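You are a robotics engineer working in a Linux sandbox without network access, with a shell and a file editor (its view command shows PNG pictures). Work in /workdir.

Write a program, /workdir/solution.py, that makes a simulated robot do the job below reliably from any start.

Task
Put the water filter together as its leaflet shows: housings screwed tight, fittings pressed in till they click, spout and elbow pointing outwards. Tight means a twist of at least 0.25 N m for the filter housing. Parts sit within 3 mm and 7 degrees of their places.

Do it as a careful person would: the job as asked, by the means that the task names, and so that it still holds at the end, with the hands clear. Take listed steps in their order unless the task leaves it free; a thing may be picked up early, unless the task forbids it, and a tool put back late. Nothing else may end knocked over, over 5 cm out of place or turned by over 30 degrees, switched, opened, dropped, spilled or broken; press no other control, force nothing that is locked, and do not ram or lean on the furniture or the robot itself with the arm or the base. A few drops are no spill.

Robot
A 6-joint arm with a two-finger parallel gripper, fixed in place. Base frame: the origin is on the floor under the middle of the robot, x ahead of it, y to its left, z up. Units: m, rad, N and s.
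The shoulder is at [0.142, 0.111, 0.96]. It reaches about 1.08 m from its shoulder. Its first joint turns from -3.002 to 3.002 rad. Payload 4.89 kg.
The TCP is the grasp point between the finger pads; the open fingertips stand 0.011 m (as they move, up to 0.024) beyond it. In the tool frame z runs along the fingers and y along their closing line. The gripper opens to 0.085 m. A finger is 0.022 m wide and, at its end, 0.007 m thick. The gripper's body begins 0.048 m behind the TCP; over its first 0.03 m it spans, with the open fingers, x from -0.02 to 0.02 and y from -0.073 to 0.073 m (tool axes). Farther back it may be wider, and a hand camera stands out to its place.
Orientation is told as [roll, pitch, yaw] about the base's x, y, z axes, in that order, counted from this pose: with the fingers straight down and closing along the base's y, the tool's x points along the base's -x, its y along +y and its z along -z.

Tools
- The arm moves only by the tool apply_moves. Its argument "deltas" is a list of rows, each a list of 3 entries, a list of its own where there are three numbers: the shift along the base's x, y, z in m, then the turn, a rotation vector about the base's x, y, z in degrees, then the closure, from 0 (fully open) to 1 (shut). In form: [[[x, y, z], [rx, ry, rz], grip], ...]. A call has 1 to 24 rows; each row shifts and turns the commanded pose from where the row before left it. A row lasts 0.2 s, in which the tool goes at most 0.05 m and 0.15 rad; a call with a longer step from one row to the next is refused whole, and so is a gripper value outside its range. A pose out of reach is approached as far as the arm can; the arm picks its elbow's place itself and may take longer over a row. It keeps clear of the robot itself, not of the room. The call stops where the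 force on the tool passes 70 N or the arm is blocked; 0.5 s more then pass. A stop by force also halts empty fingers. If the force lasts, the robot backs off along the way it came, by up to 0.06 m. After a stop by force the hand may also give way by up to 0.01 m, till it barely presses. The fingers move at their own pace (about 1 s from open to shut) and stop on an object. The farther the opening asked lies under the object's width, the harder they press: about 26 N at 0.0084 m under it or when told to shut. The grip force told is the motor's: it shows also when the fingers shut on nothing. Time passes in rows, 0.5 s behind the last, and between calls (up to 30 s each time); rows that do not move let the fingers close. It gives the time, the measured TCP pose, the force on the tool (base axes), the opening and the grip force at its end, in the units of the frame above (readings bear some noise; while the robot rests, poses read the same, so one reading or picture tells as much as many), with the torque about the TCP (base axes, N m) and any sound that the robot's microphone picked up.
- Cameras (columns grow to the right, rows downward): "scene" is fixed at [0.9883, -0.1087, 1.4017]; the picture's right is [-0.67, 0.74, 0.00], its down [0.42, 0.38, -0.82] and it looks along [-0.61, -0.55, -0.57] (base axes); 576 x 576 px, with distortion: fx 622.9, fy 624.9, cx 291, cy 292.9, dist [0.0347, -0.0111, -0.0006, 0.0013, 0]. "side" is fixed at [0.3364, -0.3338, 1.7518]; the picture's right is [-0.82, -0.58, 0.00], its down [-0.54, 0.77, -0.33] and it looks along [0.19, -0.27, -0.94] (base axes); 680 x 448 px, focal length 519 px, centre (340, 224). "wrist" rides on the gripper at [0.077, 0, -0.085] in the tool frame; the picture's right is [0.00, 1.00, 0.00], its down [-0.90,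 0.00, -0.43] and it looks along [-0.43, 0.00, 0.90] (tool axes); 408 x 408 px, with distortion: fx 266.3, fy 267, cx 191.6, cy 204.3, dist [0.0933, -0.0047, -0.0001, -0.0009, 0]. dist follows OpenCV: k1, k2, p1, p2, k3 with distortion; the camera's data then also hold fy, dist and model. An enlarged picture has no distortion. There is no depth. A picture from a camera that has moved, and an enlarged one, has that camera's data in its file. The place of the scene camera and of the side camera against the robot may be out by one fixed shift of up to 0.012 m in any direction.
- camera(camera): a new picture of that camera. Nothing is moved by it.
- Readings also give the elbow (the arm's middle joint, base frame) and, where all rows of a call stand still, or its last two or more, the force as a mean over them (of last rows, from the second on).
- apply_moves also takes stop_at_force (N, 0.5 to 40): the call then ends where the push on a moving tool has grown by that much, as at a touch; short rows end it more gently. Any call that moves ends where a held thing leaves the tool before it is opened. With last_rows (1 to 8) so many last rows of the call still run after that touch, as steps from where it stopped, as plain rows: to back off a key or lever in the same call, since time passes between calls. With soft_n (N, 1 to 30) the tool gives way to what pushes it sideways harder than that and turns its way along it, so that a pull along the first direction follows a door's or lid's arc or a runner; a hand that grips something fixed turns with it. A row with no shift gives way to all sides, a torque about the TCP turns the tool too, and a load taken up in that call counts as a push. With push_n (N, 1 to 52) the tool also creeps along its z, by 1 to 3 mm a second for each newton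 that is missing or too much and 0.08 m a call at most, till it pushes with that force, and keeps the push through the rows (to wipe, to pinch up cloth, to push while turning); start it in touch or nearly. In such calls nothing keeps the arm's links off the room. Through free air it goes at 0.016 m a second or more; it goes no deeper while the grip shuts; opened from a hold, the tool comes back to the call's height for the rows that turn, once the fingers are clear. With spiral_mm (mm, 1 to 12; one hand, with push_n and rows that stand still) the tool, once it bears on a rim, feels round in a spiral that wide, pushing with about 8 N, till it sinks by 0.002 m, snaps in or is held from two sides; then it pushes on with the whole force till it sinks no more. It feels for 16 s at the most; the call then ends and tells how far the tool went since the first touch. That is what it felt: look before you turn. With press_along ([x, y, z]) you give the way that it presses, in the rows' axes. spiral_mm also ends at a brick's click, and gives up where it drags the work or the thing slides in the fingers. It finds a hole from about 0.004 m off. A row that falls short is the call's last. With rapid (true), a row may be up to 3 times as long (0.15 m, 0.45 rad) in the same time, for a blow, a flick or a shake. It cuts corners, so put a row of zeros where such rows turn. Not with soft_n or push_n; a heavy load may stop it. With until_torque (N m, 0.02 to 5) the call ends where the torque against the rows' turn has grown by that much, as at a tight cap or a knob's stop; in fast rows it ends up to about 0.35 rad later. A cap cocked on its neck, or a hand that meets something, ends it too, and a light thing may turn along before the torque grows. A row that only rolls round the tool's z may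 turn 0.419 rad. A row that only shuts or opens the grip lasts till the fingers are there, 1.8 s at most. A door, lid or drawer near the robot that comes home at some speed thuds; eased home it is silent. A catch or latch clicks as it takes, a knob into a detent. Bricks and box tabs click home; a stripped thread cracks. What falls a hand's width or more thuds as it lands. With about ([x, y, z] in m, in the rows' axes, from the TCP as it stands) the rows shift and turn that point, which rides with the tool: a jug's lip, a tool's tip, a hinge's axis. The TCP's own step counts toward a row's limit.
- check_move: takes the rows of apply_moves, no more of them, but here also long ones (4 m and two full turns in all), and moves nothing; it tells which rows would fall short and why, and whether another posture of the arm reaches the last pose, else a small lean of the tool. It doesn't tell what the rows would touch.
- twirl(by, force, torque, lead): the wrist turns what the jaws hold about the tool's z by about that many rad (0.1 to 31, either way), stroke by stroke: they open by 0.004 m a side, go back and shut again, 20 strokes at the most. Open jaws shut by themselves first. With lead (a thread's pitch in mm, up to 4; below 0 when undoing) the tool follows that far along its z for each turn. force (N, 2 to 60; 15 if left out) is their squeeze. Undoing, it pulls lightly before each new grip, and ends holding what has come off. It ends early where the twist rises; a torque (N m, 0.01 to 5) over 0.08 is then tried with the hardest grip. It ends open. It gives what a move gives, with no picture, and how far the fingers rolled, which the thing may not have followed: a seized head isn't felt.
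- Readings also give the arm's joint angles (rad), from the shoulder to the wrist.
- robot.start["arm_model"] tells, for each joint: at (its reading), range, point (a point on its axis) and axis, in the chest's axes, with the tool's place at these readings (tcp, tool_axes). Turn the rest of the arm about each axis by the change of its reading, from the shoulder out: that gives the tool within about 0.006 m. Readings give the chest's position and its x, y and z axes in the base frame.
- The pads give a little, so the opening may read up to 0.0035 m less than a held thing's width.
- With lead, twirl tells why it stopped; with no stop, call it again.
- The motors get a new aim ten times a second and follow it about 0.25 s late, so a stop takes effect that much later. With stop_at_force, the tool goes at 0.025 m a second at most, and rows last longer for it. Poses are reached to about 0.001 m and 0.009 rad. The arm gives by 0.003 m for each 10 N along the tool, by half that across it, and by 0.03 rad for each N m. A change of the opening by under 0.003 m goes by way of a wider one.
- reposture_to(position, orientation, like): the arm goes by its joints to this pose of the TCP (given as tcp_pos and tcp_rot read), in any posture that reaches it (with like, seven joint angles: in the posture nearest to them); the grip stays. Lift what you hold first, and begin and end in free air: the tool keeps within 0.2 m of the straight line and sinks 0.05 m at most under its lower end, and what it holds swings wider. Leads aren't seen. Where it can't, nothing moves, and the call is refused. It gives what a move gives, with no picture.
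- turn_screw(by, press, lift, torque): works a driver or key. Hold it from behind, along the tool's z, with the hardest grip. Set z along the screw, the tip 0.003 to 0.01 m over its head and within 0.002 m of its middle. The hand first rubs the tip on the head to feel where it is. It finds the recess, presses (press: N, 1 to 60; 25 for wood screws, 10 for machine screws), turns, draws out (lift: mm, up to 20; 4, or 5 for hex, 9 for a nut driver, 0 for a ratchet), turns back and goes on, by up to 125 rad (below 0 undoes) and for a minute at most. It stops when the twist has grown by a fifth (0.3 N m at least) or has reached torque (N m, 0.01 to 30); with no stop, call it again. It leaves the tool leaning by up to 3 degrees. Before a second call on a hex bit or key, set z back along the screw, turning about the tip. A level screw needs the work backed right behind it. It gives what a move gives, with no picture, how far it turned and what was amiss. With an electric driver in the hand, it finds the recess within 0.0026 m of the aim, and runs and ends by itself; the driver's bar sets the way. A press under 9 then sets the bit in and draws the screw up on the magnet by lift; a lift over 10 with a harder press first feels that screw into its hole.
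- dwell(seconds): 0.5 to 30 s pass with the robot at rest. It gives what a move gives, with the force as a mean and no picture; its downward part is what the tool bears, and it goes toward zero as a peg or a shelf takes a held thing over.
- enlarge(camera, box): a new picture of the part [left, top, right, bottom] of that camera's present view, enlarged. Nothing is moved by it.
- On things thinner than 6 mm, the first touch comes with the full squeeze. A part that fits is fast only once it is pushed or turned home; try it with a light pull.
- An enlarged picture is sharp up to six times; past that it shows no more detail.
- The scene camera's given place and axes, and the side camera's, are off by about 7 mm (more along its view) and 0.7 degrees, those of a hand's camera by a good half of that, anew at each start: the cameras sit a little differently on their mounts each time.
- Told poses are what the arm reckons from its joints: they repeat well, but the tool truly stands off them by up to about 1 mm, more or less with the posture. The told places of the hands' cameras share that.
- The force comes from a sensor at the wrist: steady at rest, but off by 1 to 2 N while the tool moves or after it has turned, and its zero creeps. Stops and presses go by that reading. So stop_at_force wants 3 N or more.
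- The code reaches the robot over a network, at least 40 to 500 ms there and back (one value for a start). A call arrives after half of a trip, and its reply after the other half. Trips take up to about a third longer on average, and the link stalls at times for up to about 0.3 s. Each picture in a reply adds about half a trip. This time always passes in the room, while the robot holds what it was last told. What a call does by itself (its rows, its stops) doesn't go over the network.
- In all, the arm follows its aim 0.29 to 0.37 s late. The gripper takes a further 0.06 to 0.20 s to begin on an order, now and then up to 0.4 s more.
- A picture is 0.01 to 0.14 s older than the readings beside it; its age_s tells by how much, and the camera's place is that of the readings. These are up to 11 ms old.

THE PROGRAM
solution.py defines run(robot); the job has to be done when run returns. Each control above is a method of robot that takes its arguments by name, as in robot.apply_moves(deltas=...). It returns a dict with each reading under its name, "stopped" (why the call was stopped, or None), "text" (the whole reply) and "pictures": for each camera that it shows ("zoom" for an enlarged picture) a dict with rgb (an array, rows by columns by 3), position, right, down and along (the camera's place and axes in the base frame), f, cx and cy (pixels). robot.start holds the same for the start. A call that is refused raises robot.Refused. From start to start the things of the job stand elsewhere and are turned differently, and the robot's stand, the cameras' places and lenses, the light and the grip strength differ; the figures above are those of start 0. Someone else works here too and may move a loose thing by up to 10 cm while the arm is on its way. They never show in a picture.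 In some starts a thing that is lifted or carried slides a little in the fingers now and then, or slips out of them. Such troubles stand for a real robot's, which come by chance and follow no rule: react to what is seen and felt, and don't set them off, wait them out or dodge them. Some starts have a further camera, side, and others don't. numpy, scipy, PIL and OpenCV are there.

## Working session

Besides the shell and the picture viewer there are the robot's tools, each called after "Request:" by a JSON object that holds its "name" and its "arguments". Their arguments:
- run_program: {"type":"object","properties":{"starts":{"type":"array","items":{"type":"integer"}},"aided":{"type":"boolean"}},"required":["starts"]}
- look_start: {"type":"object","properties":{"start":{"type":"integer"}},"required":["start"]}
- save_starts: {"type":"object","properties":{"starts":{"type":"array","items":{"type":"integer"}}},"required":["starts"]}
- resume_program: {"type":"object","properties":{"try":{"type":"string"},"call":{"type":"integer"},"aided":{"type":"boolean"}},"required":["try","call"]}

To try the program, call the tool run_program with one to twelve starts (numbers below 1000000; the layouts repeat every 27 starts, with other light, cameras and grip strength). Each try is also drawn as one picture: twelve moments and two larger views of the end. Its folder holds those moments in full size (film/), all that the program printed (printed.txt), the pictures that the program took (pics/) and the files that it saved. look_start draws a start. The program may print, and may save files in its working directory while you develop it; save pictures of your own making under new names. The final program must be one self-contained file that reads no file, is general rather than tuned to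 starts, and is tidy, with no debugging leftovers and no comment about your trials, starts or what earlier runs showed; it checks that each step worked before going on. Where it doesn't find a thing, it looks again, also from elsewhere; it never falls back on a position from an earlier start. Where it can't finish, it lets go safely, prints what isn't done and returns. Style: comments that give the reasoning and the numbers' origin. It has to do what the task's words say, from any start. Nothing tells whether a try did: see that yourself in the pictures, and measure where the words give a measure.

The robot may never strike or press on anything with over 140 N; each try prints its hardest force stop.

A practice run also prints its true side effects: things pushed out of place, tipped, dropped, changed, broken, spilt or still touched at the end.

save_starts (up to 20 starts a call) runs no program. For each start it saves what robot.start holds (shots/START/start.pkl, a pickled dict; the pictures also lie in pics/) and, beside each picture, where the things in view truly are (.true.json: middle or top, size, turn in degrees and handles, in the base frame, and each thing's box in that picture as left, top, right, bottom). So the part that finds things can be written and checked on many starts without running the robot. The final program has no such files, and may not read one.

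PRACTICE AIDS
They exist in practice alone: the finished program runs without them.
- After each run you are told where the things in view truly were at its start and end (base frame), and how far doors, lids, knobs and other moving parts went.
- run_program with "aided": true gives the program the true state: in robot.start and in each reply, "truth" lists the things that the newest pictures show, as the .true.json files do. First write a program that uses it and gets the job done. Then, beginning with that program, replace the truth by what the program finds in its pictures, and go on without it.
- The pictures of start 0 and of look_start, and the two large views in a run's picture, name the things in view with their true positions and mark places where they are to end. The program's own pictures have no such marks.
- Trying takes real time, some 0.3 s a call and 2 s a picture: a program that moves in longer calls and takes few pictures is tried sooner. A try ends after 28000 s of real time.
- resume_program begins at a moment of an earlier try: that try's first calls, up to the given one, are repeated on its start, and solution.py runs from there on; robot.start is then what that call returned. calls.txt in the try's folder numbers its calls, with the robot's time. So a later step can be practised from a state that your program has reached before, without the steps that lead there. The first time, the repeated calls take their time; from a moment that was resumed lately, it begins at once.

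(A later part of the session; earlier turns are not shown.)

```bash
cd /workdir/dev; cat p4_a_bench.py
```

```text
# --------------------------------------------------------------------------
# The bench: where everything is
# --------------------------------------------------------------------------

# The loose things, tall ones first since they hide the others.
LOOSE = [HOUSING] * 3 + list(CARTRIDGES.values()) + [BLOCK, SPOUT, METER, VALVE, STOPPER, ELBOW] \
    + [BUNG] * 3 + [SEAL] * 3
MOVED_BY = 0.10  # how far someone else may move a loose thing
# The workplace in the rack's frame (mm), with +y towards the base: the spots to look
# at, which cover the mat and its rim, and the usual place of the board of rods.
SURVEY = ((-330, 50), (-330, 280), (-50, 300), (230, 280), (230, 50), (-50, 30))
RODS_AT = (-388, 198)
# What the other jobs keep beside the mat, as (x range, y range, top).
FURNITURE = [((-900, -470), (-80, 700), 70), ((-455, -405), (15, 75), 22), ((410, 900), (-80, 700), 170)]
# The x ranges in which the leaflets may stand. They lean back from y = 390 on.
LEAFLETS, LEAFLET_FOOT = ((-900, -430), (-350, 225), (400, 900)), 390
# A true thing's support is over 0.5 in nearly all views, a false one's under 0.4.
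# A close-up of a part in its true rest mostly gives 0.7 and more.
CLEAR, FOUND, GONE = 0.65, 0.42, 0.25


class Bench:
    """Keeps the poses of the fixtures and of all loose things up to date."""

    def __init__(self, arm):
        self.arm = arm
        self.base, self.rack, self.rods = Thing(BASE), Thing(RACK), Thing(RODS)
        self.things = [Thing(kind) for kind in LOOSE]
        self.block = self.things[LOOSE.index(BLOCK)]
        self.held = None
        self.refuted = []  # (kind, spot) where a close look showed no such thing

    def known(self, without=()):
        return [thing for thing in [self.base, self.rack, self.rods] + self.things
                if thing.pose is not None and thing is not self.held and thing not in without]

    def lost(self):
        return [thing for thing in self.things if thing.pose is None]

    def loose(self):
        return [thing for thing in self.known() if thing in self.things and not thing.mounted]

    def neighbours(self, thing, spot):
        """The other loose parts within the hand's width of a spot, nearest first."""
        near = [other for other in self.loose() if other is not thing and other.kind.grips
                and norm((other.centre - spot)[:2]) < 0.13]
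        return sorted(near, key=lambda other: norm((other.centre - spot)[:2]))

    def on_top(self, thing, pose):
        """The loose parts that lie on or over a part at that pose."""
        found = []
        for other in self.neighbours(thing, pose[:3, 3]):
            column = Obstacles()
            column.add_thing(other)
            if other.heights[1] > pose[2, 3] and column.gap(moved_balls(pose, thing.kind.balls)) < -1.5 * MM:
                found.append(other)
        return found

    # ---- Moving about

    def furniture(self):
        """Boxes for what stands round the mat, with the leaflets as flights of steps.
        A part that lies level with a leaflet shows that the leaflet ends before it."""
        boxes = list(FURNITURE)
        for left, right in LEAFLETS:
            for thing in self.loose():
                x, y, _ = place(inv(self.rack.pose) @ thing.pose, thing.kind.solids[0].points).T / MM
                if y.max() > LEAFLET_FOOT + 15 and left < x.mean() < right:
                    left, right = (left, x.min() - 20) if x.mean() > (left + right) / 2 else (x.max() + 20, right)
            boxes += [((left, right), (LEAFLET_FOOT + 15 * k, 700), 30 + 30 * k) for k in range(9)]
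        return boxes

    def obstacles(self, without=()):
        """All that is known to be in the hand's way."""
        found = Obstacles()
        for thing in self.known(without):
            found.add_thing(thing)
        if self.rack.pose is not None:
            for (x0, x1), (y0, y1), top in self.furniture():
                found.add(self.rack.pose @ at_mm((x0 + x1) / 2, (y0 + y1) / 2),
                          (x1 - x0) / 2 * MM, (y1 - y0) / 2 * MM, 0, TABLE + top * MM)
        return found

    def whereabouts(self, moved_by=0.0):
        """Where the loose things could be if someone has moved them that far. A lost
        thing could be anywhere, even on a fixture, so it counts as a blanket."""
        found = Obstacles()
        for thing in self.loose():
            if thing.kind is not SPOUT:
                found.add(frame(thing.centre), 0, 0, moved_by + 30 * MM, thing.heights[1])
        for thing in self.lost():
            found.add(frame(), 1.5, 1.5, 0, TABLE + BLOCK_TOP * MM + thing.kind.height)
        return found

    def way(self, pose, load=None):
        """Rows to a pose, if possible above all that may have been moved, or None."""
        load = hand_balls(self.arm.opening) if load is None else load
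        obstacles = self.obstacles()
        for wary in (self.whereabouts(MOVED_BY), self.whereabouts(), None):
            rows = self.arm.route(pose, obstacles, load, wary)
            if rows:
                return rows
        return None

    def go(self, pose, load=None):
        rows = self.way(pose, load)
        stopped = self.arm.follow(rows) if rows else 'found no free way for the arm'
        if stopped:
            raise Trouble(stopped)

    def viewpoints(self, target, distance, slant, unlike):
        """Free tool poses that show a target from that distance, best first. The
        line of sight should be `slant` off the vertical, and the camera should be
        turned otherwise than in the views `unlike`. Until it is known where the wall
        and its lamps are, the hand stays on the near side of the target."""
        linkage = self.arm.linkage
        now, away = linkage.joints(self.arm.pose), unit((target - linkage.shoulder) * (1, 1, 0))
        ranked = []
        for yaw, pitch in itertools.product(range(0, 360, 15), (37, 25, 12, 0, -12, -25)):
            tool = frame(yaw=yaw * DEG, pitch=pitch * DEG) @ DOWN
            camera = tool @ CAMERA
            sight = camera[:3, :3] @ unit(np.array([0, -0.2, 1]))  # clear of the fingers
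            tool = shifted(tool, target - distance * sight - camera[:3, 3])
            angles = linkage.allowed(tool)
            if angles is not None and (linkage.lamp is not None or (tool[:3, 3] - target) @ away < 30 * MM):
                alike = sum(max(0, 0.35 + 0.65 * camera[:3, 0] @ view.axes[:, 0]) ** 2 for view in unlike)
                cost = (abs(math.acos(-sight[2]) - slant) + 0.4 * alike
                        + (0.05 * np.abs(angles - now).max() if now is not None else 0))
                ranked.append((cost, len(ranked), tool, angles))
        obstacles, blanket, hand = self.obstacles(), self.whereabouts(), hand_balls(self.arm.opening)
        for _, _, tool, angles in sorted(ranked):
            balls = np.vstack(self.arm.body(tool, angles, hand))
            if min(obstacles.gap(balls), blanket.gap(balls), over_table(balls)) > 20 * MM:
                yield tool

    def look(self, target, distance, span=None, slant=0.0, unlike=(), at=None):
        """A picture of a target, `span` wide if that is given, from where most of the
        thing `at` shows. Where no viewpoint is free, it is taken from farther off."""
        others = self.cover(target, [at])
        for least, far in itertools.product((0.7, 0), distance * np.array([1, 1.2, 1.45, 1.75, 2.1])):
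            for tool in itertools.islice(self.viewpoints(target, far, slant, unlike), 40):
                if at and 1 - hidden((tool @ CAMERA)[:3, 3], place(at.pose, at.kind.balls[:, :3]),
                                     others).mean() < least:
                    continue
                if self.way(tool):
                    self.go(tool)
                    return self.arm.picture(target, span)
        raise Trouble('found no viewpoint')

    # ---- The first look round

    def guess_base(self):
        """Where the fixed cameras see the base, or else the spot they are aimed at."""
        pictures = self.arm.robot.start['pictures']
        views = [View(pictures[name]) for name in ('scene', 'side') if name in pictures]
        for view in views:
            pose = find_base(view)
            if pose is not None:
                return pose[:3, 3]
        return views[0].on_level(views[0].middle, TABLE)

    def find_fixtures(self):
        """Find the base and the rack from high up; returns the views taken."""
        guess = self.guess_base()
        for spot in np.vstack([guess, guess + circle(200, 0, count=6)]):
            views = [self.look(spot, 0.48)]
            self.base.pose = find_base(views[0])
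            if self.base.pose is not None:
                break
        else:
            raise Trouble('found no filter base')
        for _ in range(4):
            views.append(self.look(self.base.pose[:3, 3], 0.48, unlike=views))
            self.rack.pose = find_rack(views, self.base.pose)
            if self.rack.pose is not None:
                self.arm.linkage.lamp = place(self.rack.pose, LAMP_AT)
                return views
        raise Trouble('found no rack')

    def survey_views(self, shift=(0, 0), distance=0.40):
        views = []
        for spot in np.add(SURVEY, shift):
            views.append(self.look(place(self.rack.pose, (*spot * MM, 0)), distance, unlike=views[-1:]))
        return views

    def tune_camera(self, views):
        arm = self.arm
        arm.mount, self.base.pose = calibrate(views, self.base.pose, posed(self.loose()))
        for view in views:
            view.correct(arm.mount, view.gains)
        arm.gains = white_gains(views, self.base.pose)
        for view in views:
            view.correct(arm.mount, arm.gains)
        self.rack.pose = self.weigh(views, RACK, self.rack.pose, [self.rack], span=25 * MM)[1]

    def explore(self):
        """Find everything, and calibrate the hand camera on the base."""
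        views = self.find_fixtures() + self.survey_views()
        self.tune_camera(views)
        usual = self.rack.pose @ at_mm(*RODS_AT)
        score, self.rods.pose = self.weigh(views, RODS, usual, span=50 * MM)
        if score < GONE:
            self.rods.pose = usual
        self.search(self.whole_plan(views), closely=False)
        # Views from nearer by tell a shift of the camera from a tilt.
        near = []
        for _ in range(3):
            near.append(self.look(self.base.centre, 0.22, slant=15 * DEG, unlike=near))
        self.tune_camera(views + near)
        self.search(self.whole_plan(views))
        self.recover()

    def follow_base(self):
        """Find the base anew, since it is free to slide, and take the mounted parts along."""
        base, views = self.base, []
        for _ in range(2):
            views.append(self.look(base.centre, 0.27, 0.33, 12 * DEG, views, base))
        score, pose = self.weigh(views, BASE, base.pose, [base], span=20 * MM)
        if score < FOUND:
            views.append(self.look(base.centre, 0.40))
            seed = find_base(views[-1])
            score, pose = self.weigh(views, BASE, base.pose if seed is None else seed, [base], span=20 * MM)
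        if score > FOUND:
            motion = pose @ inv(base.pose)
            for thing in [base] + [thing for thing in self.things if thing.mounted]:
                thing.pose = motion @ thing.pose

    # ---- Finding things

    def cover(self, spot, without=()):
        """The solids that may hide something at a spot."""
        return posed(thing for thing in self.known(without)
                     if norm((thing.centre - spot)[:2]) < 0.12 + thing.kind.radius)

    def weigh(self, views, kind, seed, without=(), sigma=ON_FLAT, span=4 * MM):
        """The support for a thing near a seed pose and its fitted pose, from the
        views that show it best."""
        middle = place(seed, kind.centre)
        others = self.cover(middle, without)
        shares = [outline(view, kind, seed, others)[2] * view.scale(middle) ** 0.3
                  if view.inside(view.project(middle), -20) else 0 for view in views]
        chosen = [views[index] for index in np.argsort(shares)[::-1][:4] if shares[index] > 0.4 * max(shares)]
        if not chosen:
            return 0.0, seed
        pose = slide(chosen[0], kind, seed, span, others)[1]
        pose = refine(chosen, kind, pose, sigma, others, (6, 4, 3, 2))
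        return support(chosen, kind, pose, others), pose

    def lodgings(self, kind, pose):
        """The poses in which a thing that seems to rest there on the bench may truly
        be: on the bench, on a fixture, or hung by its shoulder in a hole or on an edge."""
        pose = shifted(pose, (TABLE - place(pose, kind.points)[:, 2].min()) * UP)
        for fixture in self.known([thing for thing in self.things if thing is not self.block]):
            half_x, half_y, top = fixture.kind.solids[0].points.max(axis=0)
            x, y, _ = place(inv(fixture.pose), place(pose, kind.centre))
            outside = max(abs(x) - half_x, abs(y) - half_y)
            if outside > 12 * MM or fixture.kind is kind:
                continue
            if kind is BLOCK or fixture is self.base and any(
                    math.hypot(x / MM - u, y / MM - v) < radius
                    for sites, radius in ((NECKS, 24), (PORTS, 13)) for u, v in sites.values()):
                return []
            lifts = [lift for lift, may in ((0.0, outside > -4 * MM), (top, outside < 4 * MM)) if may]
            if kind.stem and tilt(pose) < 0.1 and (outside > 0 or fixture is not self.base):
                lifts.append(top - kind.stem)
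            return [shifted(pose, lift * UP) for lift in lifts]
        return [pose]

    def candidates(self, plan, kind, count, without=()):
        """(support, pose) of the likeliest things of a kind in a plan, best first."""
        rests = range(kind is SPOUT, len(kind.rests))  # the spout cannot stand by itself
        seeds = [pose for rest in rests for seed in plan.seeds(kind, rest, count)
                 for pose in self.lodgings(kind, seed)]
        found = [self.weigh(plan.views, kind, seed, without) for seed in seeds]
        if kind is SPOUT and self.block.pose is not None:
            turns = [self.block.pose @ at_mm(0, 0, BLOCK_TOP - STEM, yaw * DEG) for yaw in range(0, 360, 8)]
            turns.sort(key=lambda pose: -sum(slide(view, kind, pose, 5 * MM)[0] for view in plan.views))
            found += [self.weigh(plan.views, kind, pose, without, LEANING, 0) for pose in turns[:5]]
        return sorted(found, key=lambda entry: -entry[0])

    def whole_plan(self, views):
        return Plan(views, self.rack.pose @ at_mm(-60, 170), 0.50, 0.28)

    def taken(self, kind, pose, without=()):
        """Whether something else is known to be at a pose."""
        middle = place(pose, kind.centre)
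        x, y, _ = place(inv(self.rack.pose), middle) / MM
        if any(x0 < x < x1 and y0 < y < y1 for (x0, x1), (y0, y1), _ in FURNITURE):
            return True
        for thing in self.known([self.base, self.rack, self.rods, *without]):
            nested = len({kind, thing.kind}) == 2 and {kind, thing.kind} & {SEAL, BLOCK, SPOUT}
            if not nested and norm(thing.centre - middle) < 0.45 * (kind.radius + thing.kind.radius):
                return True
        return False

    def search(self, plan, closely=True):
        """Give the lost things the best places that a plan shows for them. `closely`
        takes in doubtful places too, and has every place stand up to a close look.
        The spout always gets one: it is the tallest part and the faintest."""
        for kind in dict.fromkeys(thing.kind for thing in self.lost()):
            wanted = [thing for thing in self.lost() if thing.kind is kind]
            for score, pose in self.candidates(plan, kind, 3 + LOOSE.count(kind)):
                middle = place(pose, kind.centre)
                refuted = any(other is kind and norm(spot - middle) < 12 * MM for other, spot in self.refuted)
                if wanted and score > (GONE if closely and not refuted else FOUND) and not self.taken(kind, pose):
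                    wanted[-1].pose = self.study(Thing(kind, pose)) if closely or kind is SPOUT else pose
                    if wanted[-1].pose is None:
                        self.refuted.append((kind, middle))
                    else:
                        wanted.pop()

    def check(self, views):
        """Mark as lost the loose things that the views should show but do not, and
        return them."""
        missing = []
        for thing in self.loose():
            others = self.cover(thing.centre, [thing])
            showing = [view for view in views if view.inside(view.project(thing.centre))
                       and outline(view, thing.kind, thing.pose, others)[2] > 0.6]
            if showing and self.weigh(showing, thing.kind, thing.pose, [thing])[0] < GONE:
                thing.was_at, thing.pose = thing.centre, None
                missing.append(thing)
        return missing

    def recover(self, needed=None):
        """Find whatever has newly got lost or is `needed`: about its last place, then all
        over the bench, then from other viewpoints. A fall may have upset its neighbours."""
        if not any(thing.was_at is not None or needed in (None, thing.kind) for thing in self.lost()):
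            return
        for thing in self.lost():
            if thing.pose is None and thing.was_at is not None:
                spot, views = np.append(thing.was_at[:2], TABLE), []
                for _ in range(2):
                    views.append(self.look(spot, 0.30, slant=12 * DEG, unlike=views))
                self.check(views)
                self.search(Plan(views, frame(spot), 0.17, 0.17))
        for shift, distance in (((-60, 40), 0.36), ((60, -50), 0.33), ((0, 0), 0.33)):
            if self.lost():
                views = self.survey_views(shift, distance)
                self.check(views)
                self.search(self.whole_plan(views))
        for thing in self.lost():
            thing.was_at = None
        self.refuted = []

    def confirm(self, thing):
        thing.was_at, thing.pose = thing.centre, self.study(thing)
        if thing.pose is None:
            raise Trouble(f'the {thing.kind.name} is not where it was')

    def guesses(self, views, thing):
        """(support, pose) from trying each rest at each turn, about where a thing seems to be."""
        kind, others, found = thing.kind, self.cover(thing.centre, [thing]), []
        for rest in kind.rests:
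            yaws = [0] if kind.is_round and abs(rest[2, 2]) > 0.99 else range(0, 360, 20)
            tries = [slide(view, kind, pose, 12 * MM, others) for yaw in yaws for view in views
                     for pose in self.lodgings(kind, frame(thing.centre, yaw * DEG) @ rest)]
            tries.sort(key=lambda entry: -entry[0])
            found += [self.weigh(views, kind, pose, [thing]) for _, pose in tries[:4]]
        return found

    def study(self, thing):
        """A thing's exact pose from two close-ups, or None if they do not show it there."""
        kind, middle = thing.kind, thing.centre
        span, views = 2.6 * kind.radius + 40 * MM, []
        for _ in range(2):
            views.append(self.look(middle, 0.19 + kind.radius, span, 22 * DEG, views, at=thing))
        plan = Plan(views, frame((*middle[:2], thing.heights[0])), 0.5 * span, 0.5 * span, span / 110)
        found = [entry for entry in self.candidates(plan, kind, 2, [thing])
                 if norm(place(entry[1], kind.centre) - middle) < kind.radius + 10 * MM][:3]
        found.append(self.weigh(views, kind, thing.pose, [thing]))
        if kind is SPOUT and tilt(thing.pose) < 10 * DEG:
            # In a loose hole the weight of its bow tips it, by up to 8 degrees.
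            upright = frame(thing.pose[:3, 3], heading(thing.pose[:3, 0]))
            found += [self.weigh(views, kind, upright @ twist(turn=(0, lean * DEG, 0), about=kind.stem * UP),
                                 [thing], LEANING, 0) for lean in (2.5, 5, 7.5)]
        elif max(score for score, _ in found) < CLEAR:
            found += self.guesses(views, thing)
        found.sort(key=lambda entry: -entry[0])
        # It may also lean on something, if that explains the pictures clearly better.
        for _, flat in found[:4]:
            score, pose = self.weigh(views, kind, flat, [thing], LEANING if kind is SPOUT else PROPPED, 0)
            if kind is SPOUT:
                found.append((score, pose))
            elif np.abs(place(pose, kind.points) - place(flat, kind.points))[:, 2].max() > 2.5 * MM:
                found.append((score - 0.06, pose))
        score, pose = max(found, key=lambda entry: entry[0])
        return pose if score > FOUND and not self.taken(kind, pose, [thing]) else None
```

```bash
cd /workdir/dev; cat p4_b_plan.py
```

```text
# --------------------------------------------------------------------------
# Planning: how to hold a part so that it can be both taken and set down
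# --------------------------------------------------------------------------

# The hand always comes and goes straight down and up, so only the poses at the two
# ends need checking. The arm is true to about 1 mm, and a fitted pose to 1 mm more.
SIDE_GAP, FLOOR_GAP = 2.5 * MM, 1.2 * MM
# The play between each open pad and the part, with its cost when taking the part and
# when letting go. Fingers that close aslant need a wide play to come straight down.
TAKING = ((6 * MM, 0.0), (3.5 * MM, 0.5), (15 * MM, 0.3))
LEAVING = ((3.5 * MM, 0.0), (15 * MM, 0.3))
LEANS = sorted({sign * lean for sign in (1, -1)
                for lean in (0, 8, 15, 22, 30, 38, 45, 53, 60, 75, 90, 105, 120, 128, 135, 150, 165, 180)})
EASY = 4.0  # a transfer that costs more than this is worth a detour
Hold = namedtuple('Hold', 'grip tool middle family cost')
End = namedtuple('End', 'cost pose play')
Transfer = namedtuple('Transfer', 'cost hold source target seat')


class Seat:
    """A place for a part, at `offset` in a fixture's frame. The part has to go in
    by `depth` (mm) against up to `force`, and is looked at from the heights `stations`.
    It may point any way unless it is `aimed`."""

    def __init__(self, fixture, offset, depth=0.0, force=4.0, stations=(), aimed=False, clicks=False):
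        self.fixture, self.offset, self.depth, self.force = fixture, offset, depth * MM, force
        self.aimed, self.clicks, self.filled = aimed, clicks, False
        self.stations = [height * MM for height in (*stations, depth + 18)]

    @property
    def pose(self):
        return self.fixture.pose @ self.offset

    def poses(self, kind):
        """All the poses that would do for a part."""
        if self.aimed or kind.is_round:
            return likenesses(kind, self.pose)
        return [self.pose @ frame(yaw=yaw * DEG) for yaw in range(0, 360, 15)]


def likenesses(kind, pose):
    """A pose and its turns about a round part's axis, as far as the fingers, which
    close along the part's y, stay about level."""
    if not kind.is_round:
        return [pose]
    if abs(pose[2, 2]) > 0.95:
        return [pose @ frame(yaw=yaw * DEG) for yaw in range(0, 360, 15)]
    level = heading(pose[2, :2])
    return [pose @ frame(yaw=level), pose @ frame(yaw=level + math.pi)]


def floor_under(kind, pose):
    """The height that the fingertips have to keep above. A stem may be in a hole."""
    return place(pose, kind.points)[:, 2].min() + (kind.stem if tilt(pose) < 0.2 else 0.0)


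def pinches(kind):
    """Grips across the outermost points of a lying part, from any side. They serve
    to fetch it out from beside a wall, where no finger fits for a proper grip."""
    found = []
    for rest, yaw in itertools.product(kind.lying, range(0, 180, 5)):
        turned = frame(yaw=yaw * DEG) @ rest
        points = place(turned, kind.points) / MM
        first, second = (points[np.abs(points[:, 1] - end) < 0.3].mean(axis=0)
                         for end in (points[:, 1].min(), points[:, 1].max()))
        along, width, rise = np.abs(second - first)
        # The line between the two points has to lie well within the friction's cone.
        if math.hypot(along, rise) < 0.35 * width and along < 12 and width < 60:
            middle = (*(first + second)[:2] / 2, min(first[2], second[2]))
            axes = inv(turned) @ frame(np.multiply(middle, MM), pitch=90 * DEG)
            found.append(Grip(round(width), -along / 2 - 2, along / 2 + 2, (0,), axes, 4, along + 3.5))
    return found


@lru_cache(maxsize=None)
def holds(kind):
    """All ways to hold a part. The tool leans about its closing line, and the middle
    of the grip lies `aside` of the pads' centre line and `depth` from their tips."""
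    found = []
    asides, depths = lattice((0, -4, 4, -7, 7, -9.5, 9.5), (0, 0.7, 1.5, 2.2, 3, 4.5, 6, 8, 11, 15), (0,)).T[:2]
    for number, grip in enumerate([*kind.grips, *pinches(kind)]):
        line = place(grip.axes, np.outer(np.linspace(grip.low, grip.high, 25), UP))
        length, middle, tip = grip.high - grip.low, line.mean(axis=0), fingertip(grip.width)
        spots = np.column_stack([asides, 0 * asides, tip - depths])
        proper = number < len(kind.grips)
        for azimuth, lean in itertools.product(grip.azimuths, LEANS if proper else (-105, -90, -75, 75, 90, 105)):
            turned = grip.axes @ frame(yaw=azimuth * DEG, pitch=lean * DEG) @ DOWN
            x, _, z = (spots[:, None] + (line - middle) @ turned[:3, :3]).T
            contacts = length * np.mean((np.abs(x) < PAD_HALF) & (z < tip) & (z > tip - PAD_LENGTH), axis=0)
            # A long line of contact, well inside the pads, keeps a part from tipping or dropping.
            costs = 1.5 * (1 - contacts / length) + 30 * np.abs(asides) + 20 * np.maximum(0, 8 * MM - depths)
            costs += 0.3 * number if proper else 1.5
            for spot, cost in zip(spots[contacts > grip.cover], costs[contacts > grip.cover]):
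                tool = shifted(turned, middle - turned[:3, :3] @ spot - turned[:3, 3])
                found.append(Hold(grip, tool, middle, (number, azimuth, lean, spot[0]), cost))
    return found


def headroom(kind, pose, hold):
    """How far the hand has to rise from a part for its fingertips to clear it."""
    tips = place(pose @ hold.tool, [(x, 0, fingertip(hold.grip.width)) for x in (-PAD_HALF, PAD_HALF)])
    return place(pose, kind.points)[:, 2].max() - tips[:, 2].min() + 12 * MM


def passes(kind, pose, hold, play):
    """Whether the open hand comes straight down past the part itself. Since the
    part's place is known well, the balls can do without their margin."""
    hand = moved_balls(pose @ hold.tool, hand_balls(hold.grip.width + 2 * play))
    hand[:, 3] = np.maximum(0, hand[:, 3] - 3 * MM)
    itself = Obstacles()
    itself.add_thing(Thing(kind, pose))
    return itself.gap(hand) > 1.5 * MM


@lru_cache(maxsize=None)
def hold_table(kind):
    """The holds' tool poses, widths, fingertip lengths and costs as arrays."""
    return [np.array(column) for column in zip(*(
        (hold.tool, hold.grip.width, fingertip(hold.grip.width), hold.cost) for hold in holds(kind)))]


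def lean_cost(lean):
    return 0.4 * lean + 0.8 * lean ** 2


def least_lean(kind, poses, most):
    """For each hold, the least lean of the tool among the part's poses at which the
    fingertips stay off the floor; infinite if there is none up to `most`."""
    tools, widths, tips, _ = hold_table(kind)
    least = np.full(len(tools), np.inf)
    for height_row, floor in {(tuple(pose[2].round(4)), round(floor_under(kind, pose), 4)) for pose in poses}:
        x, y, z, height = (np.array(height_row) @ tools).T
        lowest = height + z * tips - np.abs(x) * PAD_HALF - np.abs(y) * (widths / 2 + 7.5 * MM)
        lean = np.arccos(np.clip(-z, -1, 1))
        least = np.where((lowest > floor + FLOOR_GAP) & (lean < most), np.minimum(least, lean), least)
    return least


class Planner:
    """Chooses grasps and places for one thing, as if the things `without` were gone.
    Its costs are in arbitrary units; 1 is about a lean of 50 degrees, or a neighbour
    that is barely missed."""

    def __init__(self, bench, thing, without=()):
        self.bench, self.arm, self.thing, self.kind = bench, bench.arm, thing, thing.kind
        self.obstacles = bench.obstacles([thing, *without])
        self.ends = {}

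    def strain(self, tool, balls, rise):
        """The cost of a tool pose for a hand of these balls; infinite where that pose,
        or the one `rise` above it, cannot be had."""
        linkage = self.arm.linkage
        angles = linkage.allowed(tool)
        if angles is None or linkage.allowed(shifted(tool, rise * UP)) is None:
            return math.inf
        hand, arm = self.arm.body(tool, angles, balls)
        if min(over_table(hand) - FLOOR_GAP + 0.1 * MM, over_table(arm)) < 0:
            return math.inf
        hand[:, 2] += SIDE_GAP - FLOOR_GAP + 0.1 * MM
        gaps = np.minimum(self.obstacles.gaps(hand), self.obstacles.gaps(arm))
        if gaps.min(initial=1) < SIDE_GAP:
            return math.inf
        return (lean_cost(tilt(tool @ DOWN)) + np.sum(np.maximum(0, 1 - gaps / (15 * MM)) ** 2)
                + max(0.0, 0.6 - angles[2]) + 0.02 * abs(angles[5]))

    def best_end(self, poses, hold, plays, rise=0.0):
        """The easiest End among the part's poses for a hold. The hand must be able to
        rise clear of the part, and at least by `rise`."""
        key = (poses[0].tobytes(), len(poses), id(hold), plays, rise)
        if key not in self.ends:
            rise, best = max(rise, headroom(self.kind, poses[0], hold)), End(math.inf, None, None)
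            for play, extra in plays if self.kind is SPOUT else plays[:-1]:
                if best.cost < extra + lean_cost(tilt(poses[0] @ hold.tool @ DOWN)):
                    continue
                costs = [self.strain(pose @ hold.tool, sweep(hold.grip.width, play), rise) for pose in poses]
                index = np.argmin(costs)
                if costs[index] + extra < best.cost and passes(self.kind, poses[index], hold, play):
                    best = End(costs[index] + extra, poses[index], play)
            self.ends[key] = best
        return self.ends[key]

    def transfer(self, seat, source=None, only=None):
        """The best Transfer of the part (as if at `source`) to a seat, or None. With no
        seat, the part is to stay where it is. `only` picks out the holds to try."""
        kind = self.kind
        sources = likenesses(kind, self.thing.pose if source is None else source)
        targets = seat.poses(kind) if seat else sources
        bounds = (hold_table(kind)[3] + lean_cost(least_lean(kind, sources, 62 * DEG))
                  + lean_cost(least_lean(kind, targets, 78 * DEG)))
        best, tried = Transfer(math.inf, None, None, None, seat), Counter()
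        for index in np.argsort(bounds):
            hold = holds(kind)[index]
            if bounds[index] >= best.cost:
                break
            too_weak = hold.grip.bears < (seat.force if seat else math.inf)
            if tried[hold.family] == 2 or too_weak or only and not only(hold):
                continue
            tried[hold.family] += 1
            start = end = self.best_end(sources, hold, TAKING)
            cost = hold.cost + start.cost
            if seat and cost < best.cost:
                end = self.best_end(targets, hold, LEAVING, seat.stations[0])
                cost += end.cost
            if cost < best.cost:
                best = Transfer(cost, hold, start, end, seat)
        return best if best.hold else None

    def free_spots(self):
        """Two roomy spots on the mat within easy reach, in the rack's frame."""
        ranked = []
        for spot in lattice(range(-250, 251, 20), range(50, 331, 20), (0,)):
            there = place(self.bench.rack.pose, spot)
            room = self.obstacles.gap(np.array([[*there, self.kind.radius + 10 * MM]]))
            reach = norm((there - self.arm.linkage.shoulder)[:2])
            if room > -5 * MM:
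                way = norm((there - self.thing.centre)[:2])
                ranked.append((0.5 * way - 10 * room + 3 * max(0.0, reach - 0.7, 0.5 - reach), *spot))
        spots = []
        for _, *spot in sorted(ranked):
            if len(spots) < 2 and all(norm(np.subtract(spot, other)) > 120 * MM for other in spots):
                spots.append(spot)
        return spots

    @cached_property
    def stands(self):
        """Seats where the part can stand upright for a while. The rack has holes for the
        parts with a stem, and the spout has its block."""
        bench, kind = self.bench, self.kind
        if not kind.stem:
            return [Seat(bench.rack, frame(spot)) for spot in self.free_spots()]
        sink = kind.stem / MM
        seats = [Seat(bench.rack, at_mm(x, 0, RACK_TOP - sink), sink, 6)
                 for x in (WIDE_HOLES if kind is BUNG else NARROW_HOLES)]
        if kind is SPOUT and bench.block.pose is not None:
            seats.append(Seat(bench.block, at_mm(0, 0, BLOCK_TOP - sink), sink, 6))
        obstacles = bench.obstacles([self.thing, bench.rack, bench.block])
        return [seat for seat in seats if obstacles.gap(np.array([[*seat.pose[:3, 3], 30 * MM]])) > 0]

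    def beds(self, rests):
        """Seats on the mat for the part in any of these rests, turned eight ways."""
        return [Seat(self.bench.rack, frame(spot, yaw * DEG) @ rest, aimed=True)
                for spot in self.free_spots() for rest in rests for yaw in range(0, 360, 45)]

    def options(self, seats, source=None):
        """The Transfers to these seats, best first. The spout's own block holds it best."""
        return sorted(filter(None, (self.transfer(seat, source) for seat in seats)),
                      key=lambda move: (move.seat.fixture.kind is not BLOCK, move.cost))

    def upright_way(self, seat, source=None):
        """(cost, first Transfer) of the part's way to its seat: straight there if that
        is easy, else by way of a stand for a new grip."""
        direct = self.transfer(seat, source)
        best = (direct.cost, direct) if direct else (math.inf, None)
        if best[0] > EASY:
            for detour in self.options(self.stands, source):
                onward = self.transfer(seat, detour.target.pose)
                if onward:
                    return min(best, (detour.cost + onward.cost, detour), key=lambda way: way[0])
        return best

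    def towards(self, seat):
        """The next Transfer on the part's way to its seat, or None. A part that cannot
        be stood up from where it lies is first laid out in the open. One that stands on
        its head is let go at 112 degrees: it falls back only from beyond 124."""
        move = self.upright_way(seat)[1]
        if move:
            return move
        ways = []
        for detour in self.options(self.beds(self.kind.lying)):
            ways.append((detour.cost + self.upright_way(seat, detour.target.pose)[0], detour))
            if ways[-1][0] < detour.cost + EASY:
                break
        cost, move = min(ways, key=lambda way: way[0], default=(math.inf, None))
        if cost < math.inf:
            return move
        if tilt(self.thing.pose) > 150 * DEG:
            return next(iter(self.options(self.beds([self.kind.resting(112, 0)]))), None)
        return None

    def aside(self):
        """A Transfer that gets the part out of the way, or None."""
        return next(iter(self.options(self.stands) or self.options(self.beds(self.kind.rests))), None)

    def drag(self):
        """(tool pose, shift) to pull a low part to where it has more room, with the shut
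        fingertips pressed on its top; None if there is no such way."""
        def room(shift):
            return self.obstacles.gap(moved_balls(shifted(pose, shift), self.kind.balls))

        pose = self.thing.pose
        now = room(np.zeros(3))
        points = place(pose, self.kind.points)
        crest = points[points[:, 2] > points[:, 2].max() - 0.5 * MM]
        if crest[0, 2] > TABLE + 40 * MM:
            return None
        shifts = [shift for far in (15, 25, 40) for shift in circle(far, 0, count=12)
                  if min(room(shift * part) for part in (0.2, 0.5, 0.75)) > min(now, 3 * MM) - 0.5 * MM]
        tips = [frame(spot, yaw * DEG, pitch * DEG) @ DOWN @ frame(-fingertip(0) * UP)
                for spot in (crest.mean(axis=0), *crest[::len(crest) // 4 + 1])
                if norm(crest - spot, axis=1).min() < 12 * MM
                for pitch in (0, 20) for yaw in range(0, 360, 30)]
        for shift in sorted(shifts, key=lambda shift: 0.1 * norm(shift) - room(shift))[:6]:
            costs = [sum(self.strain(shifted(tool, part * shift), hand_balls(0), 30 * MM) for part in (0, 0.5, 1))
                     for tool in tips]
            if min(costs) < math.inf and room(shift) > now + 3 * MM:
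                return tips[np.argmin(costs)], shift
        return None
```

```bash
cd /workdir/dev; cat p4_c_hand.py p5_job.py
```

```text
# --------------------------------------------------------------------------
# Handling: taking a part, watching it in the fingers and setting it in
# --------------------------------------------------------------------------

SQUEEZE = 10 * MM  # the grip is at its hardest from 8.4 mm under a part's width on
WHOLE = 1.0  # a span that gives the hand camera's whole view
# Where to try next when a part has come down on the rim, as (level, closing line) in mm.
# Chamfers catch about 1.4 mm. The fingers centre a part on their closing line, while
# across it lies the camera's line of sight, along which a fit is weakest.
DIPS = ((0, 0), (1.6, 0), (-1.6, 0), (3.2, 0), (-3.2, 0), (0.8, 1.6), (-0.8, -1.6),
        (-1.6, 1.6), (1.6, -1.6), (4.8, 0), (-4.8, 0))
TIGHT = 0.4  # N m; 0.25 is asked for, and the wrist's reading is not exact
# Freedom of a part along (level, closing line, up): as the fingers shut on it
# while it rests, and later, when it can only slide down or swing between the pads.
SETTLING = (1.5 * MM, 0.5 * MM, FIXED, 0.5 * DEG, 0.5 * DEG, 2 * DEG)
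SLIDING = (0.3 * MM, 0.2 * MM, 6 * MM, 0.3 * DEG, 6 * DEG, 3 * DEG)


class Handler:
    """Carries out one Transfer at a time."""

    def __init__(self, bench):
        self.bench, self.arm = bench, bench.arm
        self.move = None
        self.taken_at = None  # the tool's pose when the fingers shut
        self.in_hand = None  # the held part's pose in the tool frame
        self.first_fit = None

    @property
    def kind(self):
        return self.bench.held.kind

    def load(self):
        return np.vstack([hand_balls(self.arm.opening), moved_balls(self.in_hand, self.kind.balls)])

    def has_part(self):
        """Empty fingers shut by the whole SQUEEZE."""
        return self.arm.opening > self.move.hold.grip.width - 0.7 * SQUEEZE

    def fits(self, tool, end):
        """Whether the hand can be at a tool pose at all and open there, with no margin."""
        angles = self.arm.linkage.joints(tool)
        if angles is None:
            return False
        balls = np.vstack(self.arm.body(tool, angles, sweep(self.move.hold.grip.width, end.play)))
        return min(over_table(balls), self.bench.obstacles().gap(balls)) > -0.5 * MM

    def check_grip(self):
        if not self.has_part():
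            raise Trouble('the fingers are empty')

    def look_in_hand(self):
        centre = place(self.arm.pose @ self.in_hand, self.kind.centre)
        return self.arm.picture(centre, 2.4 * self.kind.radius + 30 * MM)

    def pad_axes(self):
        """The level direction between the pads, their closing line, and up between them."""
        closing = self.arm.pose[:3, 1]
        level = unit(np.cross(closing, UP))
        return np.column_stack([level, closing, np.cross(level, closing)])

    def fit_in_hand(self, view, in_hand, sigma, others=()):
        """The held part's pose in the tool frame, fitted to a view."""
        tool = self.arm.pose
        return inv(tool) @ refine([view], self.kind, tool @ in_hand, sigma, others, (8, 5, 3, 2),
                                  self.pad_axes(), self.move.hold.middle)

    def take(self, thing, move):
        """Come down on a part, after a last look at it from right above, and grip it."""
        arm, bench, kind, hold = self.arm, self.bench, thing.kind, move.hold
        thing.pose = move.source.pose
        arm.fingers(hold.grip.width + 2 * move.source.play)
        above = headroom(kind, thing.pose, hold) * UP
        bench.go(shifted(thing.pose @ hold.tool, above))
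        if bench.check([arm.picture(thing.centre, WHOLE)]):
            raise Trouble('something nearby has moved')
        view, others = arm.picture(thing.centre, 2.4 * kind.radius + 30 * MM), bench.cover(thing.centre, [thing])
        pose = refine([view], kind, thing.pose, (2 * MM, 2 * MM, FIXED, FIXED, FIXED, 2 * DEG), others,
                      (10, 6, 3, 2), pivot=hold.middle)
        if match(view, kind, pose, others)[0] < GONE:
            raise Trouble('it does not show under the hand')
        thing.pose, tool = pose, pose @ hold.tool
        arm.move(shifted(tool, above))
        if arm.feel(tool, 5) and arm.pose[2, 3] > tool[2, 3] + 1.5 * MM:
            arm.move(shifted(tool, above))
            raise Trouble('the hand met something on its way down')
        arm.fingers(hold.grip.width - SQUEEZE)
        bench.held, self.move, self.taken_at, self.in_hand = thing, move, arm.pose, inv(hold.tool)
        self.check_grip()
        view = self.look_in_hand()
        # The fingers centre the part on their closing line; otherwise it stays where it was.
        in_hand = inv(arm.pose) @ thing.pose
        in_hand[1, 3] -= place(in_hand, hold.middle)[1]
        self.in_hand = self.fit_in_hand(view, in_hand, SETTLING, others)
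        self.first_fit = self.fit_in_hand(view, self.in_hand, SLIDING, others)

    def watch(self):
        """Note how the part has slid: down as the hand is turned now, or as it was when
        it took the part. Only the change since the first fit counts, so that errors of
        the part's model cancel. A slide of 2 mm costs 0.15 or more of the match, and a
        change of light seldom 0.06. Paint is left out, since it fails in the hand's shadow."""
        def score(in_hand):
            return edge_match(view, self.kind, self.arm.pose @ in_hand)[0] + 0.06 * (in_hand is self.first_fit)

        self.check_grip()
        view, now, then = self.look_in_hand(), -self.arm.pose[2, :3], -self.taken_at[2, :3]
        downs = [now] if now @ then > 0.95 else [now, unit(now + then), then]
        fit = max([self.first_fit] + [self.fit_in_hand(view, shifted(self.first_fit, drop * MM * down), SLIDING)
                                      for down in downs for drop in (0, 1.5, 3, 5, 7, 10, 14)], key=score)
        if score(fit) < GONE:
            raise Trouble('it does not show in the fingers')
        self.in_hand, self.first_fit = fit @ inv(self.first_fit) @ self.in_hand, fit

    def sight(self, view, seat):
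        """The shift with which a view shows a seat. It holds the arm's own error at this
        posture, which is the same for the part in the hand."""
        fixture, spot = seat.fixture, seat.offset[:3, 3]
        others = self.bench.cover(seat.pose[:3, 3], [fixture])
        if self.bench.held:
            others += posed([Thing(self.kind, self.arm.pose @ self.in_hand)])
        pose = refine([view], fixture.kind, fixture.pose, (1.5 * MM, 1.5 * MM, FIXED, FIXED, FIXED, 0.1 * DEG),
                      others, (8, 5, 3, 2), pivot=spot)
        return place(pose, spot) - place(fixture.pose, spot)

    def line_up(self, height, dip=(0, 0)):
        """Look at the part and at its seat, and bring it over the seat at a height.
        Returns the tool's pose with the part home."""
        arm, seat, target = self.arm, self.move.seat, self.move.target.pose
        self.watch()
        if seat.depth:
            shift = self.sight(arm.picture(seat.pose[:3, 3], 0.13), seat)
            target = shifted(target, shift + self.pad_axes()[:, :2] @ dip * MM * (1, 1, 0))
        home = target @ inv(self.in_hand)
        if not self.fits(home, self.move.target):
            raise Trouble('it has slid too far in the fingers')
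        if arm.feel(shifted(home, height * UP), 6, 4 * MM):
            raise Trouble('it met something over its seat')
        return home

    def bring(self):
        """Lift the part gently, since its stem may be in a hole, and take it to its seat."""
        arm, move = self.arm, self.move
        out = move.source.pose[:3, 2] if tilt(move.source.pose) < 0.2 else UP
        arm.move(shifted(arm.pose, (self.kind.stem + 5 * MM) * out), 5 * MM)
        self.check_grip()
        first, *later = move.seat.stations
        self.bench.go(shifted(move.target.pose, first * UP) @ inv(self.in_hand), self.load())
        for height in later:
            if arm.feel(shifted(self.line_up(first), height * UP), 5, 4 * MM):
                raise Trouble('it met something over its seat')

    def set_in(self):
        """Lower the part by feel until it is home in its seat. A harder push is kept for
        a plug that is more than half in, since on a rim it would flip out of the fingers."""
        arm, seat = self.arm, self.move.seat
        for dip in DIPS:
            home = self.line_up(seat.depth + 4 * MM, dip)
            arm.heard = ''
            left = self.press(home, seat.force)
            if left < max(0.5 * seat.depth, 3 * MM):
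                if 'snap' not in arm.heard and (seat.clicks or seat.force > 6 and left > 1 * MM):
                    self.press(home, 18)
                if 'snap' in arm.heard or not seat.clicks:
                    return
            elif 'snap' in arm.heard:
                return
            arm.move(shifted(home, seat.stations[-1] * UP), 5 * MM)
        raise Trouble('it does not go into its seat')

    def press(self, home, force):
        """Go down to a touch, and return how far from home that is. The arm gives by
        0.3 mm for each newton, so the aim lies deeper."""
        touched = self.arm.feel(shifted(home, -(5 + 0.3 * force) * MM * UP), force, 1.5 * MM)
        self.check_grip()
        if not touched:
            raise Trouble('it met nothing where its seat should be')
        return self.arm.pose[2, 3] - home[2, 3]

    def let_go(self, end):
        """Open the fingers and rise clear of the part, which rests at that End now."""
        arm, thing, hold = self.arm, self.bench.held, self.move.hold
        self.bench.held, thing.pose = None, end.pose
        arm.fingers(max(arm.opening, hold.grip.width + 2 * end.play))
        arm.move(shifted(arm.pose, headroom(thing.kind, arm.pose @ self.in_hand, hold) * UP), 10 * MM)

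    def give_back(self):
        """After trouble: put a held part back where it was taken, or note that it is gone."""
        arm, bench, thing = self.arm, self.bench, self.bench.held
        if thing is None:
            return
        if self.has_part():
            back = self.move.source.pose @ inv(self.in_hand)
            if not self.fits(back, self.move.source):
                back = self.taken_at
            bench.go(shifted(back, (self.kind.stem + 20 * MM) * UP), self.load())
            arm.feel(shifted(back, -3 * MM * UP), 5)
        if self.has_part():
            self.let_go(self.move.source)
        else:
            bench.held, thing.pose, thing.was_at = None, None, place(arm.pose @ self.in_hand, thing.kind.centre)
            arm.fingers(self.move.hold.grip.width + 2 * self.move.source.play)

    def drag(self, thing, tool, shift):
        """Pull a part along under the shut fingertips. Aiming 1.5 mm deeper presses with 5 N."""
        arm = self.arm
        arm.fingers(0)
        self.bench.go(shifted(tool, 15 * MM * UP))
        if not arm.feel(shifted(tool, -5 * MM * UP), 3, 1 * MM):
            raise Trouble('the fingertips did not touch it')
        arm.move(shifted(arm.pose, -1.5 * MM * UP))
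        arm.feel(shifted(arm.pose, shift), 15)
        thing.pose = shifted(thing.pose, (arm.pose - tool)[:3, 3] * (1, 1, 0))
        arm.move(shifted(arm.pose, 20 * MM * UP), 10 * MM)

    def twirl(self, by, torque):
        """Turn the held housing on its thread. Returns how far, and whether the twist stopped it."""
        arm = self.arm
        stopped = arm.take(arm.robot.twirl(by=by, force=25, torque=torque, lead=math.copysign(PITCH, by)))
        arm.pose = arm.measured()
        arm.set_opening(arm.opening)
        return abs(arm.reply.get('fingers rolled', 0)), 'torque asked for' in str(stopped)

    def screw(self):
        """Screw the held housing down. One that binds long before the end of its thread
        is cocked; it is undone again, so that it can be lifted off for a new try."""
        full = 2 * math.pi * THREAD / PITCH
        rolled, tight = self.twirl(1.8 * full, TIGHT)
        if not tight or rolled < 0.7 * full:
            self.twirl(-min(rolled, full) - 2, 2 * TIGHT)
            self.let_go(self.move.target)
            raise Trouble(f'it did not get tight as it should, after {rolled:.1f} rad')
        end = self.move.target
        self.move = self.move._replace(target=end._replace(pose=shifted(end.pose, -THREAD * MM * UP)))


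# --------------------------------------------------------------------------
# The job
# --------------------------------------------------------------------------

ATTEMPTS, PATIENCE = 14, 3  # moves and retries for one part, and repeats of one trouble


def steps(bench):
    """(kind, seat) of all parts in the order of the leaflet."""
    base = bench.base
    for x, y in NECKS.values():
        yield SEAL, Seat(base, at_mm(x, y, PLATE_TOP), NECK_TOP - PLATE_TOP, 4)
    for paint, (x, y) in NECKS.items():
        yield CARTRIDGES[paint], Seat(base, at_mm(x, y, NECK_TOP), SPIGOT_TOP - NECK_TOP, 6)
    for paint in NECKS:
        cartridge = bench.things[LOOSE.index(CARTRIDGES[paint])]
        yield BUNG, Seat(cartridge, at_mm(0, 0, CARTRIDGE_TOP - BUNG_STEM), BUNG_STEM, 8)
    # A housing is first lined up over the bung, and is set down on the start of its thread.
    start = HOUSING_FOOT + THREAD
    for x, y in NECKS.values():
        yield HOUSING, Seat(base, at_mm(x, y, start), NECK_TOP - start, 4, (133,))
    # The spout's port is at the base's +x end and the elbow's at its -x end.
    for kind, paint, yaw in ((METER, 'black', None), (STOPPER, 'red', None), (VALVE, 'orange', None),
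                             (SPOUT, 'steel', 0.0), (ELBOW, 'blue', math.pi)):
        yield kind, Seat(base, at_mm(*PORTS[paint], PORT_TOP - STEM, yaw or 0.0), STEM, 10,
                         aimed=yaw is not None, clicks=True)


def is_upright(hold):
    """Whether the tool's z lies on the part's axis, as it must for screwing."""
    return hold.family[2:] == (0, 0)


class Job:
    def __init__(self, robot):
        self.robot, self.arm = robot, Arm(robot)
        self.bench = Bench(self.arm)
        self.handler = Handler(self.bench)

    def choose(self, kind, seat):
        """The loose part of a kind that is easiest to bring to a seat."""
        def cost(thing):
            move = Planner(self.bench, thing).transfer(seat)
            return (move.cost if move else 10) + 5 * len(self.bench.on_top(thing, thing.pose))

        things = [thing for thing in self.bench.loose() if thing.kind is kind]
        if not things:
            raise Trouble('it is nowhere to be seen')
        return min(things, key=cost) if len(things) > 1 else things[0]

    def make_way(self, thing, seat):
        """Put aside a loose part without which the thing could go its way, or else drag
        the thing out into the open."""
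        near = self.bench.neighbours(thing, thing.centre) + self.bench.neighbours(thing, seat.pose[:3, 3])
        for count in range(1, len(near) + 1):
            if Planner(self.bench, thing, near[:count]).towards(seat):
                return self.put_aside(near[count - 1])
        pull = Planner(self.bench, thing).drag()
        if pull is None:
            raise Trouble('found no way to take it')
        return self.handler.drag(thing, *pull)

    def carry_out(self, thing, move):
        handler = self.handler
        handler.take(thing, move)
        handler.bring()
        handler.set_in()

    def put_aside(self, thing):
        self.bench.confirm(thing)
        move = Planner(self.bench, thing).aside()
        if move is None:
            raise Trouble(f'the {thing.kind.name} is in the way')
        self.carry_out(thing, move)
        self.handler.let_go(move.target)

    def screw_down(self, thing, seat):
        """Tighten a housing that stands on its thread, with a new grip if it was held aslant."""
        if not is_upright(self.handler.move.hold):
            self.handler.let_go(self.handler.move.target)
            move = Planner(self.bench, thing).transfer(None, only=is_upright)
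            if move is None:
                raise Trouble('the hand does not reach straight over it')
            self.handler.take(thing, move._replace(seat=seat))
        self.handler.screw()

    def inspect(self, thing, seat):
        """Look from aslant whether a part sits in its seat as it should. The task allows
        3 mm and 7 degrees; a part of that is left for the error of the look."""
        bench, kind, views = self.bench, thing.kind, []
        for _ in range(3):
            view = bench.look(thing.centre, 0.19 + kind.radius, 2.4 * kind.radius + 70 * MM, 40 * DEG, views, thing)
            views.append(view)
            home, others = shifted(thing.pose, self.handler.sight(view, seat)), bench.cover(thing.centre, [thing])
            fits = [refine([view], kind, shifted(home, rise * MM * UP), SEATED, others, pivot=(0, 0, 0))
                    for rise in range(0, 21, 2)]
            score, fit = max(((match(view, kind, fit, others)[0], fit) for fit in fits), key=lambda entry: entry[0])
            turn = tilt(fit) if kind.is_round else norm(turn_between(home, fit))
            if score > FOUND and abs(fit[2, 3] - home[2, 3]) < 2.2 * MM and turn < 5 * DEG:
                return
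        raise Trouble('it does not seem to sit right')

    def advance(self, kind, seat):
        """Make one move towards getting a part of a kind into a seat."""
        bench = self.bench
        thing = self.choose(kind, seat)
        bench.confirm(thing)
        in_the_way = bench.on_top(thing, thing.pose) + bench.on_top(thing, seat.pose)
        if in_the_way:
            self.put_aside(in_the_way[0])
            return
        move = Planner(bench, thing).towards(seat)
        if move is None:
            self.make_way(thing, seat)
            return
        self.carry_out(thing, move)
        if move.seat is not seat:
            self.handler.let_go(move.target)
            return
        if kind is HOUSING:
            self.screw_down(thing, seat)
        # What has clicked or is tight stays in, whatever the look shows: a pull would lift the base.
        thing.mounted = seat.filled = seat.clicks or kind is HOUSING
        self.handler.let_go(self.handler.move.target)
        if kind is HOUSING:
            bench.follow_base()
        self.inspect(thing, seat)
        thing.mounted = seat.filled = True

    def mount(self, kind, seat):
        """Get a part into a seat, starting afresh after any trouble; True if it is in."""
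        troubles, upset = Counter(), False
        for _ in range(ATTEMPTS):
            try:
                self.handler.give_back()
                self.bench.recover(kind)
                if upset:
                    self.bench.follow_base()
                upset = False
                self.advance(kind, seat)
            except (Trouble, self.robot.Refused) as trouble:
                print(f'{kind.name}: {trouble}')
                troubles[str(trouble)] += 1
                upset = True
            if seat.filled or PATIENCE in troubles.values():
                break
        return seat.filled

    def stand_clear(self):
        """End with the hand empty, open and well above the filter."""
        self.handler.give_back()
        self.bench.look(self.bench.base.centre, 0.42)
        self.arm.fingers(FULL_OPEN)

    def persist(self, action):
        """Do something, again if there is trouble; True if it was done."""
        for _ in range(PATIENCE):
            try:
                action()
                return True
            except (Trouble, self.robot.Refused) as trouble:
                print(trouble)
        return False


def run(robot):
    job = Job(robot)
    to_do = list(steps(job.bench))
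    if job.persist(job.bench.explore):
        while to_do and job.mount(*to_do[0]):
            to_do.pop(0)
        job.persist(job.stand_clear)
    print('Not done: ' + ', '.join(kind.name for kind, _ in to_do) if to_do else 'The filter is assembled.')
```

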